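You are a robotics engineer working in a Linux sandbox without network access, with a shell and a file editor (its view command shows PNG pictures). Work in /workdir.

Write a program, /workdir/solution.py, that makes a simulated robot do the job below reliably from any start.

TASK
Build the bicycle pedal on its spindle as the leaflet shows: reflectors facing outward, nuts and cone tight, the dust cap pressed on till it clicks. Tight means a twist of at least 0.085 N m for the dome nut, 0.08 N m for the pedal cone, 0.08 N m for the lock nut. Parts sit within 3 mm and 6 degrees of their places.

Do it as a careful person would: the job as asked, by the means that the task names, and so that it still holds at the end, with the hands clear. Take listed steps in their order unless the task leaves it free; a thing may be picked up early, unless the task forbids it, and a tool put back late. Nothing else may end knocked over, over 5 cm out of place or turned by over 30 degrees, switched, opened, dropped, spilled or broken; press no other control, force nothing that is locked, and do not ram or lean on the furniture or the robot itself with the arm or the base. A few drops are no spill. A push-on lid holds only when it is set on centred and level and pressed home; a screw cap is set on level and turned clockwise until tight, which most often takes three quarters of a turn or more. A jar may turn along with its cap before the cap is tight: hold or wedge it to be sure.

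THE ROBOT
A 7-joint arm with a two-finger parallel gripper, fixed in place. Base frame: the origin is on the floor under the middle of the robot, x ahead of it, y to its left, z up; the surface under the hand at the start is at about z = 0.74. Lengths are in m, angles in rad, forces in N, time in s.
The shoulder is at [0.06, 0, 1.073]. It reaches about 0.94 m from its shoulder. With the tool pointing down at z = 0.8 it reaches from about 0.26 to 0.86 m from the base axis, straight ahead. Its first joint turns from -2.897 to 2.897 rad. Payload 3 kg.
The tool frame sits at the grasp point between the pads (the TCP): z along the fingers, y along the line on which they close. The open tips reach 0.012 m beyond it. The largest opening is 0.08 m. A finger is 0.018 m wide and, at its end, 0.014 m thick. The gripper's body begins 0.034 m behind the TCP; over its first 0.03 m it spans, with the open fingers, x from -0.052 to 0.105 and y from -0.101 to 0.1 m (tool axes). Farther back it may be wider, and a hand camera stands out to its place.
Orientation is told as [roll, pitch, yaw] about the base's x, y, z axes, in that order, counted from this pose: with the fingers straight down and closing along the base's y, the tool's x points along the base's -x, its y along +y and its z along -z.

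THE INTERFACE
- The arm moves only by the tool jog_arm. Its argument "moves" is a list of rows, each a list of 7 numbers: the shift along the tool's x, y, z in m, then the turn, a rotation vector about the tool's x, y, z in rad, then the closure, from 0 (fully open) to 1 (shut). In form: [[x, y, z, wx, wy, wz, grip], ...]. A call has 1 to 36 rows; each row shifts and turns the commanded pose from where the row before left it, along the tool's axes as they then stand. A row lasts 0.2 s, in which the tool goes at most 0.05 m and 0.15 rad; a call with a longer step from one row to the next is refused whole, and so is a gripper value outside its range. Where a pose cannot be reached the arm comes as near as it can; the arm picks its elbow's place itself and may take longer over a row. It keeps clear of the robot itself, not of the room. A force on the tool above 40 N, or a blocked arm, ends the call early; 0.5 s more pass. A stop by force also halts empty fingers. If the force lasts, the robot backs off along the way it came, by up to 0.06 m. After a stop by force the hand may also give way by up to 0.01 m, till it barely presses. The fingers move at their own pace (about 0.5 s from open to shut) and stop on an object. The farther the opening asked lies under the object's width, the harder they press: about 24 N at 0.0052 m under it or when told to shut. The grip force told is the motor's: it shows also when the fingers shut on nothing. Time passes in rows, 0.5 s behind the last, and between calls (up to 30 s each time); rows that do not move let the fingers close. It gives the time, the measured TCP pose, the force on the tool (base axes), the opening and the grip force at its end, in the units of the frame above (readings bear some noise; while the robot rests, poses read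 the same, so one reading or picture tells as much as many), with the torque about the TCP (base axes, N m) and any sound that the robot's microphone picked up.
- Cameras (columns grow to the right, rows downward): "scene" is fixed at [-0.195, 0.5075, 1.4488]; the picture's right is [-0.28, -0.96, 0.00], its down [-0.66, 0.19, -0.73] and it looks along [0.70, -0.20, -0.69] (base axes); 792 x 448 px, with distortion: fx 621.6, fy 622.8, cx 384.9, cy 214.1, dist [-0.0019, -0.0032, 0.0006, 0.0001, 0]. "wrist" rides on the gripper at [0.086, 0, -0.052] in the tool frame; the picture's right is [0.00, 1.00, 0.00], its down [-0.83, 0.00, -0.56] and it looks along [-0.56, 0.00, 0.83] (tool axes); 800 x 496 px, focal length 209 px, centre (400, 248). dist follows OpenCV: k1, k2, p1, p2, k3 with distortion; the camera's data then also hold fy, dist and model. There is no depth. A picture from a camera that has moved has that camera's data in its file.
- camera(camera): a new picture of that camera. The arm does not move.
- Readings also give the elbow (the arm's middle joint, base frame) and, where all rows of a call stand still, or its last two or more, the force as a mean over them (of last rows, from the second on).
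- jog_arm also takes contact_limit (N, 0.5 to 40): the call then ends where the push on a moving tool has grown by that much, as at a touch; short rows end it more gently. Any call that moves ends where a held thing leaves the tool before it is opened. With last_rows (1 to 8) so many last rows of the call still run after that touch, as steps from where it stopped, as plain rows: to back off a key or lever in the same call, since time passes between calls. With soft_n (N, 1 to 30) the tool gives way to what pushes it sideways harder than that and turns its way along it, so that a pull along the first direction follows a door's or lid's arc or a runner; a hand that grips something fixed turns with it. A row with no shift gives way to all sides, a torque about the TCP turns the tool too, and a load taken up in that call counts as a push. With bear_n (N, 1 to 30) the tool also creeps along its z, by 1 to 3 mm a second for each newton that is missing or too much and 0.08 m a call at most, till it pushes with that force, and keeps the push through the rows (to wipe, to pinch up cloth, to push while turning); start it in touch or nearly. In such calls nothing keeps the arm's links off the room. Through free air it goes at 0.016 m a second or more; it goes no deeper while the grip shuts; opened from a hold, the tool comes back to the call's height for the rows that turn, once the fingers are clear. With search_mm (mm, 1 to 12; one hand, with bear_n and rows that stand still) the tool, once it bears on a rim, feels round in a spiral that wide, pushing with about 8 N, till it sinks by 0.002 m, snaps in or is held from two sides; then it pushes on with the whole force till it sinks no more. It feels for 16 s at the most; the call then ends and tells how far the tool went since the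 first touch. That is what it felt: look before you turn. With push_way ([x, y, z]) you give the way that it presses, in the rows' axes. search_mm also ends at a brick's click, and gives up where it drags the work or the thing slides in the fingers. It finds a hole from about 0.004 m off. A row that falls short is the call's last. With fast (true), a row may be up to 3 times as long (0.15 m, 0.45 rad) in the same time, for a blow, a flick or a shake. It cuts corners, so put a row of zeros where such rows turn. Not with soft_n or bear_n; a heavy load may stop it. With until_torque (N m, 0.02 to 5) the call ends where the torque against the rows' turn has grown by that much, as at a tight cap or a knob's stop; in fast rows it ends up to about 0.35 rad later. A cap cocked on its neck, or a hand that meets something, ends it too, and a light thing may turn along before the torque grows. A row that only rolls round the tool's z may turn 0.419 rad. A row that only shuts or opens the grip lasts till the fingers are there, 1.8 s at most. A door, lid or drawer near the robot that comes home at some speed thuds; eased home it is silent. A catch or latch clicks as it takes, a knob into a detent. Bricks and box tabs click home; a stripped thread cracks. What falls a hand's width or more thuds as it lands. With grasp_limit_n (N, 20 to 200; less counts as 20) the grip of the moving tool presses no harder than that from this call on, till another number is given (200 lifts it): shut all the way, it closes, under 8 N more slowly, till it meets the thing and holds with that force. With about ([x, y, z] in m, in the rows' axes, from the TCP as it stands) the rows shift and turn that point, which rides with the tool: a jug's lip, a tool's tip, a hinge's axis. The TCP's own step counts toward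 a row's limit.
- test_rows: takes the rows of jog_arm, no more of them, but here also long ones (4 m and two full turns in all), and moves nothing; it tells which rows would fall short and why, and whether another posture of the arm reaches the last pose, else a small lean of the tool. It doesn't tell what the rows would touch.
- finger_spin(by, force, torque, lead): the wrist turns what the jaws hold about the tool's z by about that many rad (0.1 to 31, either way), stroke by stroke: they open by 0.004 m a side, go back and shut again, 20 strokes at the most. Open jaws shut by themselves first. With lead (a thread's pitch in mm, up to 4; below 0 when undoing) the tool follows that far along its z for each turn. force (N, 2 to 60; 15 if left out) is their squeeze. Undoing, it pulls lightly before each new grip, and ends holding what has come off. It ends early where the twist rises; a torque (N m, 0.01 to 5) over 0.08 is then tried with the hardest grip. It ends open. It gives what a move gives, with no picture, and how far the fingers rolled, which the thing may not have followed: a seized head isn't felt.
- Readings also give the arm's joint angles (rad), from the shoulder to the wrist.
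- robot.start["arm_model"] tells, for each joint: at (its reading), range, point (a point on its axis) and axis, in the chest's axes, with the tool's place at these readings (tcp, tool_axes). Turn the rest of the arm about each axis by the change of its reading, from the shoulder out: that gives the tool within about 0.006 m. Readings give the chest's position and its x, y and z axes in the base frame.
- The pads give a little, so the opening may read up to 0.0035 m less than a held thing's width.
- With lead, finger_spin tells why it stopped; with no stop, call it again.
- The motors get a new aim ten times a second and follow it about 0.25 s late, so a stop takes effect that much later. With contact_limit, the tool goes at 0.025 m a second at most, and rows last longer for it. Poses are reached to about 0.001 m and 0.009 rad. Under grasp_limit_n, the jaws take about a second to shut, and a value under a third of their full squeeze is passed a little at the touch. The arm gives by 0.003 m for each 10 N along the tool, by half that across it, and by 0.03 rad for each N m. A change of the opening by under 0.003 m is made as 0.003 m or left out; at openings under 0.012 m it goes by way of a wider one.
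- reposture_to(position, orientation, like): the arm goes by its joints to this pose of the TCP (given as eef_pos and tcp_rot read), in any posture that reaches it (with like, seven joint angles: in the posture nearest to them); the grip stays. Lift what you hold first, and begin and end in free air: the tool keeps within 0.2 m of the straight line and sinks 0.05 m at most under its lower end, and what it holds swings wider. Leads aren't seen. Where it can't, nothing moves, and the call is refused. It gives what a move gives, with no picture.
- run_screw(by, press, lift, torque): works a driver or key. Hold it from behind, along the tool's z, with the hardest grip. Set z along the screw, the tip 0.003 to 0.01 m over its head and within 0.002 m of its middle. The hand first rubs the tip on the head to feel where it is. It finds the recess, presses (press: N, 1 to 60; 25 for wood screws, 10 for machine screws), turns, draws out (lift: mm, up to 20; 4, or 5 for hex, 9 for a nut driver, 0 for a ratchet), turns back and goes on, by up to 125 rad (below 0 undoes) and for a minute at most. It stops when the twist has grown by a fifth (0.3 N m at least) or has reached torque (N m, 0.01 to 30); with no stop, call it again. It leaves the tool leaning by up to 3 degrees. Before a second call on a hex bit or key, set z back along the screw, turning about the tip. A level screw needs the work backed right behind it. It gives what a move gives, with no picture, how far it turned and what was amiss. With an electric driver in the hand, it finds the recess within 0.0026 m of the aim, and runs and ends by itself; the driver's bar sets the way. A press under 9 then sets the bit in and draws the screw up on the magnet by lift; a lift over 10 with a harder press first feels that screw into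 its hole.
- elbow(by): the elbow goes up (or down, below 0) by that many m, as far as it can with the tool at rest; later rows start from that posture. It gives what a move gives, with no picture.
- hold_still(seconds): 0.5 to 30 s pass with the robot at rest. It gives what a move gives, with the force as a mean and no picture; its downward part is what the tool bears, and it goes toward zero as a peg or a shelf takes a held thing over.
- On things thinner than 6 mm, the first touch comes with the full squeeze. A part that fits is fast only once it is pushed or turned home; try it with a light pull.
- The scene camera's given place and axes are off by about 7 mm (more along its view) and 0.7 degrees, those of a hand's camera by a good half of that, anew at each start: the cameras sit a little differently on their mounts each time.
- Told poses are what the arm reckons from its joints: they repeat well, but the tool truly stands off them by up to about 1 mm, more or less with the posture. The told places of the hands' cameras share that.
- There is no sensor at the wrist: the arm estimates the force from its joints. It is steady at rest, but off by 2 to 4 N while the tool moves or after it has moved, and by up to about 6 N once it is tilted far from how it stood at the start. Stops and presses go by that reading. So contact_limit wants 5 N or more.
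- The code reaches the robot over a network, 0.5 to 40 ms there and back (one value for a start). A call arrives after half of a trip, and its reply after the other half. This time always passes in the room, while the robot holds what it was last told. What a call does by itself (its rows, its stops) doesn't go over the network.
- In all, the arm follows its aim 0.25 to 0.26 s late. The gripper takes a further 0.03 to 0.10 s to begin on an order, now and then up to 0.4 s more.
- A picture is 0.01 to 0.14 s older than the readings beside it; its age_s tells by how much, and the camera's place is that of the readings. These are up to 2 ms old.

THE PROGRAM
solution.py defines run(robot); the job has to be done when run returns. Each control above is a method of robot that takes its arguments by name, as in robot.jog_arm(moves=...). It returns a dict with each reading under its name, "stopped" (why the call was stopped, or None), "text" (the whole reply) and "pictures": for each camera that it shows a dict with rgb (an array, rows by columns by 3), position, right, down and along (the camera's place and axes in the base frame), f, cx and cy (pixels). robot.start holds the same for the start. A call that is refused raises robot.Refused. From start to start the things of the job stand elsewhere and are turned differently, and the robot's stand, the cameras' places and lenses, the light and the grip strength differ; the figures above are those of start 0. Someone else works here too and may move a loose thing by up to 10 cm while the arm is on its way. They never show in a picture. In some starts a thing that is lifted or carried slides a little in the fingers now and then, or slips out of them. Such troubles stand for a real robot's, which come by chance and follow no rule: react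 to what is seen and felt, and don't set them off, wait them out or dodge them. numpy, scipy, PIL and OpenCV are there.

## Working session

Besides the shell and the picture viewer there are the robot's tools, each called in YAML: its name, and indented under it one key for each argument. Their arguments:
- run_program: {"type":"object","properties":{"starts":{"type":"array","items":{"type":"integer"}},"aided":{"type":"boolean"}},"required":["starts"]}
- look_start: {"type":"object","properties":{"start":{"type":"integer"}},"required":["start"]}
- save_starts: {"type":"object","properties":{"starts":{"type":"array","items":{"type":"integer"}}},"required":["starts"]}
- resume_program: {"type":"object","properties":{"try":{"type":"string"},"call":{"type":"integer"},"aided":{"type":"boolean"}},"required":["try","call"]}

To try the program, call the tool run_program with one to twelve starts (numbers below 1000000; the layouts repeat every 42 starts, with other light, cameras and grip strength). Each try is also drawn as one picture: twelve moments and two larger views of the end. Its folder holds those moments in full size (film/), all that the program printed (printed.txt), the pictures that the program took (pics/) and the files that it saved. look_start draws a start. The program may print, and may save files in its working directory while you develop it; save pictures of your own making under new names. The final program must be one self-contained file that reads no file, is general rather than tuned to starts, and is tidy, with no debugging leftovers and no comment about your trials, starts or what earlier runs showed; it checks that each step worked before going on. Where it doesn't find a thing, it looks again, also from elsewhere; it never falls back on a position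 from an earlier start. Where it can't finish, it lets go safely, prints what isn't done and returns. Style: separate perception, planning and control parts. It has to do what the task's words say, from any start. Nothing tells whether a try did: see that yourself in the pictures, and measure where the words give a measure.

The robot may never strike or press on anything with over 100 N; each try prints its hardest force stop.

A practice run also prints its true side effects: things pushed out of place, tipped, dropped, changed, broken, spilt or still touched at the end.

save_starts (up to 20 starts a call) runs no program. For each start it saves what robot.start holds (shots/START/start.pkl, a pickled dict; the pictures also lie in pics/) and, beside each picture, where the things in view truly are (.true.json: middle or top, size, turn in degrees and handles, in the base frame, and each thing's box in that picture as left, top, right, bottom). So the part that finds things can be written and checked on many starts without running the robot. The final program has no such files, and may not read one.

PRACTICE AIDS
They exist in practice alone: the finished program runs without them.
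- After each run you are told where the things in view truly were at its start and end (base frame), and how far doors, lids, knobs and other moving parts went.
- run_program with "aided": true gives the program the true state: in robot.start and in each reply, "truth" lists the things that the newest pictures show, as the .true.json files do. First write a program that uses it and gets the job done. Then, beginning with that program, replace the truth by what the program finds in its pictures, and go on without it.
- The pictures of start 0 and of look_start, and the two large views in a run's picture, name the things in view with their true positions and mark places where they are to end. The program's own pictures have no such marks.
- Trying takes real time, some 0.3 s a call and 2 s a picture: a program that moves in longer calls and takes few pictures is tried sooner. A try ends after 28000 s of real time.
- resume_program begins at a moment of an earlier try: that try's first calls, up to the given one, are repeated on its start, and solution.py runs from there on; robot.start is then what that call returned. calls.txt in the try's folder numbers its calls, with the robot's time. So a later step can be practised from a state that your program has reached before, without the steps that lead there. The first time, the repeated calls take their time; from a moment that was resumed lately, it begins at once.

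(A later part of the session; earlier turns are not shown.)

```bash
cd /workdir; ls; wc -l src/*.py
```

```text
body.py
dev.py
exp8.py
explib.py
geo.py
mk.sh
mont.py
pics
runs
shots
solution.py
src
src_032
start0
sv.py
tmp
vw.py
   338 src/a_geometry.py
    88 src/a_kit.py
   180 src/b_fitting.py
   415 src/c_search.py
   273 src/d_planning.py
   170 src/e_arm.py
   289 src/f_workshop.py
   309 src/g_job.py
  2062 total
```

```bash
cd /workdir; cat src/a_geometry.py src/a_kit.py
```

```text
"""Builds the rubber-block bicycle pedal on its spindle.

Lengths are in mm, angles in rad, and poses are 4x4 matrices in the base frame.
"""
from contextlib import suppress
from dataclasses import dataclass
from functools import cached_property, lru_cache, partial
from heapq import heapify, heappop, heappush
from itertools import islice, product

import cv2
import numpy as np
from numpy import pi
from numpy.linalg import inv, norm
from scipy.ndimage import gaussian_filter1d
from scipy.spatial.transform import Rotation


# ======================================================================================
# Geometry
# ======================================================================================

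def shift(x=0.0, y=0.0, z=0.0):
    pose = np.eye(4)
    pose[:3, 3] = x, y, z
    return pose


def turn(x=0.0, y=0.0, z=0.0):
    pose = np.eye(4)
    pose[:3, :3] = Rotation.from_rotvec([x, y, z]).as_matrix()
    return pose


def make_pose(axes, place):
    pose = shift(*place)
    pose[:3, :3] = Rotation.from_matrix(axes).as_matrix()
    return pose


def upright(x, y, z, yaw=0.0):
    return shift(x, y, z) @ turn(z=yaw)


def carry(pose, points):
    return np.asarray(points) @ pose[:3, :3].T + pose[:3, 3]


def rotvec(pose):
    return Rotation.from_matrix(pose[:3, :3]).as_rotvec()


def yaw_of(pose):
    return np.arctan2(pose[1, 0], pose[0, 0])


def tilt_of(pose):
    return np.arccos(np.clip(pose[2, 2], -1, 1))


def wrap(angle, period=2 * pi):
    return (angle + period / 2) % period - period / 2


def polygon(radius, sides, x=0.0, y=0.0, phase=0.0):
    angles = phase + np.arange(sides) * 2 * pi / sides
    return np.c_[x + radius * np.cos(angles), y + radius * np.sin(angles)]


def rectangle(x0, x1, y0, y1):
    return np.array([[x0, y0], [x1, y0], [x1, y1], [x0, y1]], float)


class Shape:
    """A rigid model: sampled sharp edges, upright round rods, balls, and convex solids that hide them."""

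    def __init__(self):
        self.points, self.tangents, self.rods, self.balls, self.solids, self.corners = [], [], [], [], [], []

    def line(self, start, end, count):
        start, end = np.array(start, float), np.array(end, float)
        self.points += [start + t * (end - start) for t in (np.arange(count) + 1) / (count + 1)]
        self.tangents += [(end - start) / norm(end - start)] * count
        return self

    def arc(self, radius, z, angles, x=0.0, y=0.0):
        self.points += [[x + radius * np.cos(a), y + radius * np.sin(a), z] for a in angles]
        self.tangents += [[-np.sin(a), np.cos(a), 0] for a in angles]
        return self

    def ring(self, radius, z, count, x=0.0, y=0.0):
        return self.arc(radius, z, np.arange(count) * 2 * pi / count, x, y)

    def outline(self, corners, z, spacing):
        for a, b in zip(corners, np.roll(corners, -1, 0)):
            self.line([*a, z], [*b, z], max(2, round(norm(b - a) / spacing)))
        return self

    def solid(self, corners, z0, z1, pose=np.eye(4)):
        sides = np.roll(corners, -1, 0) - corners
        normals = np.c_[sides[:, 1], -sides[:, 0]] / norm(sides, axis=1)[:, None]
        limits = np.r_[(normals * corners).sum(1), z1, -z0]
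        normals = np.r_[np.c_[normals, np.zeros(len(normals))], [[0, 0, 1], [0, 0, -1]]] @ pose[:3, :3].T
        self.solids.append((normals, limits + normals @ pose[:3, 3]))
        self.corners.append(carry(pose, [[*corner, z] for z in (z0, z1) for corner in corners]))
        return self

    def uprights(self, corners, z0, z1, count):
        for corner in corners:
            self.line([*corner, z0], [*corner, z1], count)
        return self

    def rod(self, radius, z0, z1, count, x=0.0, y=0.0):
        self.rods.append((x, y, radius, np.linspace(z0, z1, count + 2)[1:-1]))
        return self.solid(polygon(radius, 16, x, y), z0, z1)

    def ball(self, radius, z):
        self.balls.append((radius, np.array([0, 0, z])))
        return self

    @cached_property
    def wireframes(self):
        """For each solid, points all along its edges."""
        frames = []
        for corners in self.corners:
            low, high = np.split(corners, 2)
            ends = zip(np.r_[low, high, low], np.r_[np.roll(low, 1, 0), np.roll(high, 1, 0), high])
            frames.append(np.concatenate([np.linspace(a, b, 2 + int(norm(b - a) / 10)) for a, b in ends]))
        return frames

    @cached_property
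    def skeleton(self):
        points = np.concatenate(self.wireframes)
        return points[np.unique(np.round(points / 3), axis=0, return_index=True)[1]]

    @cached_property
    def middle(self):
        return (self.skeleton.min(0) + self.skeleton.max(0)) / 2

    @cached_property
    def radius(self):
        return norm(self.skeleton - self.middle, axis=1).max()

    def edges(self, eye):
        """Points and tangents of all edges, with the outlines of rods and balls as seen from eye."""
        points, tangents = [np.reshape(self.points, (-1, 3))], [np.reshape(self.tangents, (-1, 3))]
        for x, y, radius, heights in self.rods:
            way = eye[:2] - [x, y]
            half = np.arccos(min(1, radius / norm(way)))
            for angle in np.arctan2(way[1], way[0]) + np.array([-half, half]):
                foot = [x + radius * np.cos(angle), y + radius * np.sin(angle), 0]
                points.append(foot + np.outer(heights, [0, 0, 1]))
                tangents.append(np.tile([0, 0, 1.0], (len(heights), 1)))
        for radius, centre in self.balls:
            way, *across = np.linalg.svd([eye - centre])[2]
            spokes = polygon(1, 32) @ across
            points.append(centre + radius * spokes)
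            tangents.append(np.cross(way, spokes))
        return np.concatenate(points), np.concatenate(tangents)

    def chords(self, points, way, grow=0.0):
        """For each solid: after how many times way the points enter it, and after how many they leave it."""
        for normals, limits in self.solids:
            outside, rate = points @ normals.T - limits - grow, way @ normals.T
            crossing = -outside / np.where(rate == 0, 1e-12, rate)
            yield np.where(rate < 0, crossing, -np.inf).max(-1), np.where(rate >= 0, crossing, np.inf).min(-1)

    def hides(self, points, eye, grow=-0.25):
        chords = self.chords(points, eye - points, grow)
        return np.any([enter.clip(min=0) < leave.clip(max=1) for enter, leave in chords], axis=0)

    def first_hit(self, points, way):
        """Where lines through the points first meet the shape, in multiples of way; infinite where they miss it."""
        return np.min([np.where(enter < leave, enter, np.inf) for enter, leave in self.chords(points, way)], axis=0)

    def distance(self, points):
        """A lower bound of each point's distance from the solids, below zero inside them."""
        return np.min([(points @ normals.T - limits).max(-1) for normals, limits in self.solids], axis=0)


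# ---- The kit. Each part has its origin at the foot of its bore, and z up. ----

TABLE_Z = 740.0
SPINDLE_TIP = 143.0
ROD_X, ROD_TIP = 28.0, 83.0
SIDES = (-1, 1)
STAND_BASE, TRAY_BOARD = rectangle(-62, 62, -36, 36), rectangle(-62, 122, -32, 91.3)


def stand_shape():
    shape = Shape()
    base, block = STAND_BASE, rectangle(-31.4, 31.4, -20.5, 20.5)
    shape.outline(base, 0.5, 6).outline(base, 7.3, 6).solid(base, 0, 7.3)
    shape.outline(block, 28.6, 8).solid(block, 7, 28.6)
    for a in SIDES:
        for b in SIDES:
            shape.outline(polygon(5.2, 6, 49 * a, 23 * b, pi / 6), 11.6, 1.7)
            shape.rod(2.9, 29, 40, 3, 24 * a, 15.85 * b).ring(1.45, 41.4, 8, 24 * a, 15.85 * b)
    shape.rod(8.8, 29, 36.7, 2).ring(8.8, 36.7, 16)
    shape.rod(4.5, 37, 119.1, 24).ring(4.5, 119.1, 20)
    return shape.rod(3.95, 119, 141.2, 14).ring(3.95, 141.2, 20).ring(3.0, SPINDLE_TIP, 24)


def add_plate(shape, z):
    for a in SIDES:
        shape.line([44 * a, -8, z], [44 * a, 8, z], 8).arc(15.5, z, a * np.linspace(1.02, 2.12, 8))
        for b in SIDES:
            shape.line([10 * a, 12.05 * b, z], [40 * a, 12.05 * b, z], 12)
            shape.arc(5, z, np.arctan2(b, a) + np.array([-0.45, 0, 0.45]), 39 * a, 7.05 * b)
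    return shape.solid(rectangle(-44, 44, -12, 12), 0, z).solid(polygon(15.5, 16), 0, z)


def plate_shape():
    shape = add_plate(Shape(), 4).ring(12.45, 4, 36)
    return shape.ring(2.95, 4, 14, ROD_X).ring(2.95, 4, 14, -ROD_X)


def frame_shape():
    shape = add_plate(Shape(), 2.8)
    shape.rod(12, 3, 79.3, 14).ring(11.95, 82.3, 36).ring(10, 83.3, 32).ring(5.1, 79.3, 20)
    for side in SIDES:
        x = ROD_X * side
        shape.rod(2.5, 3, 72.5, 10, x).ring(2.5, 72.5, 12, x).rod(2.5, 72.5, 80.5, 5, x).ring(1.6, ROD_TIP, 12, x)
    return shape


def tread_shape():
    slot = np.array([[15, 5.5], [11.7, 5.5], [11.7, 8.5], [7.7, 8.5]])
    block = rectangle(-12, 15, -11.95, 11.95)
    top = np.r_[block[:2], slot * [1, -1], slot[::-1], block[2:]]
    shape = Shape().outline(top, 68, 1.8).ring(3.1, 68, 20).outline(block, 0, 3)
    shape.uprights([(15, -5.5), (15, 5.5)], 8, 68, 10).line([15, -5.5, 8], [15, 5.5, 8], 6)
    return shape.uprights(block, 0, 68, 14).solid(block, 0, 68)


def reflector_shape():
    back, lens = rectangle(-1.4, 1.4, -7.9, 7.9), rectangle(1.4, 4.8, -5, 5)
    shape = Shape().outline(back, 59, 1.2).outline(lens, 58.7, 1.2).outline(back, 0, 1.2).outline(lens, 0, 1.2)
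    shape.uprights(back, 0, 59, 14).uprights(lens[1:3], 0, 58.7, 14)
    return shape.solid(back, 0, 59).solid(lens, 0, 58.7)


def race_shape():
    return Shape().ring(9.3, 4.1, 40).ring(4.85, 4.1, 28).ring(9.3, 0.9, 24).solid(polygon(9.3, 16), 0.9, 4.1)


def dome_shape():
    shape = Shape().ring(6.9, 0, 28).rod(7, 0, 10, 8)
    return shape.ring(6.6, 10.2, 28).ball(6.6, 8.3).solid(polygon(4.5, 8), 10, 13).solid(polygon(1.5, 4), 13, 14.7)


def cone_shape():
    shape = Shape().ring(9.9, 10, 36).ring(4.2, 10, 28).ring(9.9, 2.2, 28).rod(10, 2.2, 10, 5)
    return shape.ring(8.4, 0, 36).ring(4.6, 0, 28).solid(polygon(8.4, 16), 0, 2.2)


def lock_nut_shape():
    corners = polygon(8, 6)
    shape = Shape().outline(corners, 8, 1.3).ring(4.45, 8, 28).outline(corners, 0, 3)
    return shape.uprights(corners, 0, 8, 2).solid(corners, 0, 8)


def cap_shape():
    shape = Shape().ring(14.9, 0, 36).ring(12, 0, 36).ring(14.9, 31.4, 36).rod(14.9, 0, 31.4, 14)
    return shape.solid(polygon(5, 8), 31.4, 34.5)


def tray_shape():
    """The origin lies under the end plate's middle."""
    board, block = TRAY_BOARD, rectangle(-55, 35, 45.7, 83.2)
    shape = Shape().outline(board, 9.5, 6).outline(board, 0, 6).solid(board, 0, 9.5)
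    return shape.outline(block, 25.7, 6).solid(block, 9.5, 25.7)


def leaflet_shape():
    """A sheet that leans on a prop. The origin is the middle of its front foot, and y points to its back."""
    shape = Shape().solid(np.array([[0, 0], [193, 0], [165, 265]]), -210, 210, turn(z=pi / 2) @ turn(x=pi / 2))
    corners = np.array([[-210, 0, 0], [210, 0, 0], [210, 165, 265], [-210, 165, 265]])
    for a, b in zip(corners, np.roll(corners, 1, 0)):
        shape.line(a, b, 30)
    return shape


TRAY, LEAFLET = tray_shape(), leaflet_shape()
WHOLE_PEDAL = Shape().solid(rectangle(-44, 44, -12, 12), 38, 129).solid(polygon(15.5, 16), 38, 149)
STAND, PLATE, FRAME, TREAD, REFLECTOR = stand_shape(), plate_shape(), frame_shape(), tread_shape(), reflector_shape()
RACE, DOME, CONE, LOCK_NUT, CAP = race_shape(), dome_shape(), cone_shape(), lock_nut_shape(), cap_shape()

# ---- The hand, in the tool frame. ----

TIP = 12.0
PAD = np.array([[x, 0, z] for x in np.linspace(-9, 9, 10) for z in np.linspace(-6, TIP, 10)])
OPEN = 80.0
CAMERA_MOUNT = make_pose(np.array([[0, 1, 0], [-0.8275, 0, -0.5615], [-0.5615, 0, 0.8275]]).T, (86, 0, -52))
POINTING_DOWN = turn(y=pi)
SHOULDER = np.array([60.0, 0.0, 1073.0])
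TWIST_MIDDLE, TWIST_SPAN = pi / 4, 2.86


def tool_pose(place, heading, lean=0.0):
    """The hand camera looks along heading, and lean swings the fingertips that way."""
    return upright(*place, heading) @ turn(y=-lean) @ POINTING_DOWN


def lean_of(up):
    """The lean at which a direction, given in the tool frame, points upward."""
    return np.arctan2(-up[0], -up[2])


def heading_of(tool):
    return np.arctan2(-tool[0, 1], tool[1, 1])


def bearing_of(place):
    return np.arctan2(place[1] - SHOULDER[1], place[0] - SHOULDER[0])


def twist_of(tool):
    """The heading counted from the arm's own direction, within the wrist's range."""
    return wrap(heading_of(tool) - bearing_of(tool[:3, 3]) - TWIST_MIDDLE) + TWIST_MIDDLE


def swivel_between(start, goal):
    """The turn about the vertical from one tool pose to another, the way round that the wrist can go."""
    return twist_of(goal) - twist_of(start) + wrap(bearing_of(goal[:3, 3]) - bearing_of(start[:3, 3]))


@lru_cache
def hand_shape(gap):
    shape = Shape().solid(rectangle(-24, 24, -101, 101), -100, -34).solid(rectangle(-52, -28, -21, 21), -92, -53)
    for side in SIDES:
        for inner, outer, z0, z1 in ((0, 13.5, -6, TIP), (7, 20, -16, -6), (10, 26, -34, -16)):
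            y0, y1 = sorted((side * (gap / 2 + inner), side * (gap / 2 + outer)))
            shape.solid(rectangle(-9, 9, y0, y1), z0, z1)
    return shape


CAMERA_HOUSING = Shape().solid(rectangle(78, 112, -16, 16), -78, -40).solid(rectangle(30, 90, -6, 6), -115, -62)


def resting(shape, *turns):
    """The poses of a shape that is turned in each of these ways and set on the ground."""
    poses = []
    for pose in turns:
        points = carry(pose, shape.skeleton)
        poses.append(shift(*-carry(pose, [0, 0, shape.middle[2]])[:2], -points[:, 2].min()) @ pose)
    return (np.eye(4), *poses)


def lying(*spins, tip=pi / 2):
    return [turn(y=tip) @ turn(z=spin) for spin in spins]


def hollow_end(inner, outer):
    """Pairs of points on the foot of a round part: one in its hollow, one on the rim."""
    return np.stack([np.c_[polygon(radius, 12), np.zeros(12)] for radius in (inner, outer)], 1)


def tread_slot():
    """Pairs of points on a tread: one in the mouth of its slot, one on the face beside that."""
    front = [[[15, 2.5 * side, z], [15, 8.8 * side, z]] for side in SIDES for z in (15, 30, 45, 61, 63, 65)]
    return np.array(front + [[[9.7, y, 68], [5, y, 68]] for y in (-7, -5, -3, 3, 5, 7)])


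ALL_ROUND, QUARTERS = tuple(np.arange(24) * pi / 12), tuple(np.arange(4) * pi / 2)


@dataclass(frozen=True, eq=False)
class Kind:
    """A kind of part, and how the hand holds it. Headings are the hand's, counted from the part's x."""
    name: str
    shape: Shape
    colour: str
    period: float               # turn about its bore after which it looks the same; 0 if it is round
    bore: float                 # radius of the hole or hollow in its top
    width: float                # between the jaws
    grip_height: float          # of the TCP over its foot, when it is fitted
    headings: tuple             # with which it can be fitted
    rests: tuple                # ways in which it can rest on the table, upright first
    slant: float = 0.0          # how far the hand may lean when it is fitted
    steadiness: float = 0.03    # tilt from which it rights itself when it is let go
    spare_grips: tuple = ()     # headings and widths with which it can be moved, but not fitted
    two_ended: bool = False     # it looks much the same upside down, but has to be fitted the right way up
    hollows: np.ndarray = ()    # pairs of points whose contrast tells its ends and sides apart

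    @property
    def grips(self):
        return [(heading, self.width) for heading in self.headings] + list(self.spare_grips)

    @property
    def tall(self):
        return self.grip_height > 40


RACE_KIND = Kind("ball race", RACE, "pale brass", 0, 5, 18.6, 12.3, ALL_ROUND, resting(RACE), slant=0.15)
FRAME_KIND = Kind("frame", FRAME, "steel", pi, 10, 24, 80, tuple(np.radians([-15, 15, 165, 195])),
                  resting(FRAME, *lying(pi / 2 - 0.09, pi / 2 + 0.09, tip=1.614), turn(y=pi)), steadiness=0.08,
                  spare_grips=(*((heading + pi / 4, 24) for heading in QUARTERS), (pi / 2, 61), (-pi / 2, 61)))
TREAD_KIND = Kind("tread", TREAD, "black", 2 * pi, 0, 24, 70, (pi, 0), resting(TREAD, *lying(0)), steadiness=0.08,
                  spare_grips=tuple((a, 24 * abs(np.cos(a)) + 27 * abs(np.sin(a))) for a in ALL_ROUND),
                  two_ended=True, hollows=tread_slot())
REFLECTOR_KIND = Kind("reflector", REFLECTOR, "orange", 2 * pi, 0, 15.8, 59, (pi, 0),
                      resting(REFLECTOR, *lying(0, pi / 2)), slant=0.1)
PLATE_KIND = Kind("end plate", PLATE, "steel", pi, 13, 31, 8, (0, pi), resting(PLATE), slant=0.1)
DOME_KIND = Kind("dome nut", DOME, "brass", 0, 0, 14, 12.8, ALL_ROUND, resting(DOME, *lying(0)), steadiness=0.35,
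                 two_ended=True)
CONE_KIND = Kind("cone", CONE, "dark steel", 0, 0, 20, 12.8, ALL_ROUND, resting(CONE, *lying(0)), steadiness=0.35,
                 two_ended=True)
LOCK_NUT_KIND = Kind("lock nut", LOCK_NUT, "steel", pi / 3, 4.8, 14, 12.8, ALL_ROUND[::4],
                     resting(LOCK_NUT, *lying(pi / 6)), steadiness=0.5, spare_grips=tuple((a, 16) for a in ALL_ROUND))
CAP_KIND = Kind("dust cap", CAP, "black", 0, 0, 30, 32, ALL_ROUND, resting(CAP, *lying(0)), steadiness=0.3,
                two_ended=True, hollows=hollow_end(9, 13.5))

LOOSE_KINDS = (FRAME_KIND, TREAD_KIND, TREAD_KIND, CAP_KIND, CONE_KIND, DOME_KIND, DOME_KIND, LOCK_NUT_KIND)
TRAY_PLACES = ((RACE_KIND, upright(91.5, 1.5, 20)), (RACE_KIND, upright(84.5, 64.5, 20)),
               (REFLECTOR_KIND, upright(13, 64.5, 10)), (REFLECTOR_KIND, upright(-33, 64.5, 10, pi)),
               (PLATE_KIND, upright(0, 0, 22)))


@dataclass(eq=False)
class Part:
    kind: Kind
    pose: np.ndarray            # as last known
    place: np.ndarray = None    # in the tray's frame, as long as it is there
    lost: bool = False
    fitted: bool = False
```

```bash
cd /workdir; cat src/b_fitting.py
```

```text
# ======================================================================================
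# Perception
# ======================================================================================

class View:
    """A picture with its camera. For the hand camera, also the tool's pose and the jaws' opening."""

    def __init__(self, picture, mount=None, gap=None):
        self.image = np.ascontiguousarray(picture["rgb"], np.uint8)
        self.focal = np.array([picture["f"], picture.get("fy", picture["f"])])
        self.centre = np.array([picture["cx"], picture["cy"]]) - 0.5
        axes = np.array([picture["right"], picture["down"], picture["along"]]).T
        self.camera = make_pose(axes, 1000 * np.asarray(picture["position"]))
        self.hand = []
        if mount is not None:
            self.tool = self.camera @ inv(CAMERA_MOUNT)
            self.camera = self.tool @ mount
            self.hand = [(hand_shape(round(gap)), self.tool)]

    @property
    def eye(self):
        return self.camera[:3, 3]

    def project(self, points):
        local = (points - self.eye) @ self.camera[:3, :3]
        return local[..., :2] / local[..., 2:].clip(min=1e-3) * self.focal + self.centre

    def frames(self, pixels, border=3):
        return ((pixels >= border) & (pixels < np.array(self.image.shape[1::-1]) - 1 - border)).all(-1)

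    def blocked(self, points, things):
        hidden = np.zeros(len(points), bool)
        for shape, pose in [*self.hand, *things]:
            back = inv(pose)
            hidden |= shape.hides(carry(back, points), carry(back, self.eye), grow=0.5)
        return hidden

    def silhouettes(self, things):
        """The picture's mask of the hand and the things."""
        mask = np.zeros(self.image.shape[:2], np.uint8)
        for shape, pose in [*self.hand, *things]:
            for points in shape.wireframes:
                points = carry(pose, points)
                points = points[(points - self.eye) @ self.camera[:3, 2] > 2]
                if len(points) > 2:
                    cv2.fillConvexPoly(mask, cv2.convexHull(self.project(points).round().astype(np.int32)), 1)
        return cv2.dilate(mask, np.ones((5, 5)))

    def model_edges(self, shape, pose, things=()):
        """The edge points of a shape that this view can show, their pixels and the edges' normals there."""
        eye = carry(inv(pose), self.eye)
        local, tangents = shape.edges(eye)
        points = carry(pose, local)
        pixels = self.project(points)
        along = self.project(carry(pose, local + 0.1 * tangents)) - pixels
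        normals = along[:, ::-1] * [1, -1] / norm(along, axis=1, keepdims=True).clip(min=1e-9)
        shown = self.frames(pixels) & ~shape.hides(local, eye) & ~self.blocked(points, things)
        return points[shown], pixels[shown], normals[shown]

    def nearest_edges(self, pixels, normals, reach):
        """How far along each normal the picture has an edge, and how distinct that is (0 to 1)."""
        steps = np.arange(-reach - 2, reach + 2.01, 0.25)
        sideways = normals[:, ::-1] * [-1, 1]
        profile = 0
        for offset in (-0.8, 0, 0.8):
            places = (pixels + offset * sideways)[:, None] + steps[:, None] * normals[:, None]
            profile += cv2.remap(self.image, places.astype(np.float32), None, cv2.INTER_CUBIC,
                                 borderMode=cv2.BORDER_REPLICATE) / np.float32(3)
        slope = 4 * norm(gaussian_filter1d(profile, 2.0, axis=1, order=1), axis=2)
        before, middle, after, steps = slope[:, :-2], slope[:, 1:-1], slope[:, 2:], steps[1:-1]
        peaks = (middle >= before) & (middle > after) & (middle > 3) & (abs(steps) <= reach)
        merit = peaks * np.sqrt(middle) * np.exp(-0.72 * (steps / reach) ** 2)
        best = np.arange(len(pixels)), merit.argmax(1)
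        a, b, c = before[best], middle[best], after[best]
        offsets = steps[best[1]] + 0.125 * (a - c) / np.minimum(a - 2 * b + c, -1e-6)
        return offsets.clip(-reach, reach), peaks[best] * b ** 2 / (b ** 2 + 100)


def nudged(pose, step):
    """The pose shifted along, and turned about, the base's axes at its own origin."""
    return shift(*(pose[:3, 3] + step[:3])) @ turn(*step[3:]) @ shift(*-pose[:3, 3]) @ pose


def edge_equations(view, shape, pose, things, reach):
    """Edge misses in pixels, their weights, and their derivatives by the shape's and the camera's pose."""
    points, pixels, normals = view.model_edges(shape, pose, things)
    if len(points) == 0:
        return np.zeros(0), np.zeros(0), np.zeros((0, 12))
    misses, weights = view.nearest_edges(pixels, normals, reach)
    local = carry(inv(view.camera), points)
    across = normals * view.focal / local[:, 2:]
    by_local = np.c_[across, -(across * local[:, :2]).sum(1) / local[:, 2]]
    by_point = by_local @ view.camera[:3, :3].T
    return misses, weights, np.c_[by_point, np.cross(points - pose[:3, 3], by_point),
                                  -by_local, -np.cross(local, by_local)]


def robust_step(misses, weights, slopes, reach, sigma, so_far):
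    """The parameter step that best explains the edge misses, held back by a prior of the given spread."""
    step = np.zeros(len(sigma))
    for _ in range(5):
        trust = weights / (1 + ((misses - slopes @ step) / (reach / 4)) ** 2) / (reach / 2) ** 2
        normal = (slopes.T * trust) @ slopes + np.diag(sigma ** -2.0)
        step = np.linalg.solve(normal, (slopes.T * trust) @ misses - so_far / sigma ** 2)
    return step


ON_TABLE = np.array([20, 20, 0.02, 1e-5, 1e-5, 0.5])
ROUND_ABOUT = np.c_[np.r_[polygon(2, 6), polygon(4, 12)], np.zeros(18)]
FINE, COARSE = (2.5, 2, 1.5, 1.5), (6, 5, 4, 3, 2.5, 2, 1.5, 1.5)


def fit_pose(shape, guess, views, sigma=ON_TABLE, reaches=FINE, things=(), axes=np.eye(3), pivot=np.eye(4)):
    """Pulls a shape's edges onto those of the pictures.

    sigma is the guess's spread along axes, and about axes through the shape's own point pivot.
    """
    basis = np.kron(np.eye(2), axes)
    total = np.zeros(6)
    for reach in (*reaches, None):
        pose = nudged(guess @ pivot, basis @ total) @ inv(pivot)
        if reach is None:
            return pose
        misses, weights, slopes = map(np.concatenate, zip(*(edge_equations(v, shape, pose, things, reach)
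                                                            for v in views)))
        slopes[:, 3:6] -= np.cross((pose @ pivot - pose)[:3, 3], slopes[:, :3])
        total += robust_step(misses, weights, slopes[:, :6] @ basis, reach, np.asarray(sigma, float), total)


def agreement(shape, pose, views, things=()):
    """The share of a shape's edges that the pictures show where they should be (0 to 1)."""
    misses, weights, _ = map(np.concatenate, zip(*(edge_equations(v, shape, pose, things, 1.5) for v in views)))
    return np.sum(np.sqrt(weights) * np.exp(-(misses / 0.8) ** 2)) / max(len(misses), 25)


def best_of(results):
    return max(results, key=lambda result: result[-1], default=(None, 0.0))


def best_fit(shape, guesses, views, sigma, things=(), restarts=(), bonus=lambda pose: 0, **how):
    """The pose that agrees best, a bonus counted in, and its agreement.

    A fit may catch on a neighbouring edge, so the best ones are begun anew, shifted by each of the restarts.
    """
    def fitted(guess, reaches):
        pose = fit_pose(shape, guess, views, sigma, reaches, things, **how)
        return pose, agreement(shape, pose, views, things) + bonus(pose)

    def leaders(count):
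        return [pose for pose, _ in sorted(results, key=lambda result: -result[1])[:count]]

    results = [fitted(guess, reaches) for guess in guesses for reaches in ((5, 3.5, 2.5), (2.5, 2))]
    results += [fitted(shift(*restart) @ pose, (2.5, 2)) for pose in leaders(2) for restart in restarts]
    pose, merit = best_of(fitted(pose, FINE) for pose in leaders(4))
    return pose, merit - bonus(pose)


def fit_mount(stand, mount, views, reaches, swing):
    """Pulls the stand's pose and the hand camera's mount onto the views; returns both, and their agreement."""
    sigma = np.array([20, 20, 0.02, 1e-5, 1e-5, 0.5, 10, 10, 10, swing, swing, swing])
    total = np.zeros(12)
    for reach in (*reaches, None):
        pose, true_mount = nudged(stand, total[:6]), mount @ shift(*total[6:9]) @ turn(*total[9:])
        for view in views:
            view.camera = view.tool @ true_mount
        if reach is None:
            return pose, true_mount, agreement(STAND, pose, views)
        misses, weights, slopes = map(np.concatenate, zip(*(edge_equations(v, STAND, pose, (), reach)
                                                            for v in views)))
        total += robust_step(misses, weights, slopes, reach, sigma, total)


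def calibrate(stand, near, far):
    """Finds the stand's pose and the hand camera's true mount together, from views round the stand and from afar."""
    guesses = [CAMERA_MOUNT @ shift(x, y, z) for x in (-4, 0, 4) for y in (-4, 0, 4) for z in (-7, 0, 7)]
    rough = sorted((fit_mount(stand, mount, near, (5, 4, 3, 2.5), 3e-4) for mount in guesses), key=lambda r: -r[2])
    stand, mount, _ = best_of(fit_mount(*result[:2], near, (3, 2.5, 2, 1.5), 0.002) for result in rough[:4])
    return fit_mount(stand, mount, near + far, (2.5, 2, 2, 1.5, 1.5, 1.5), 0.01)
```

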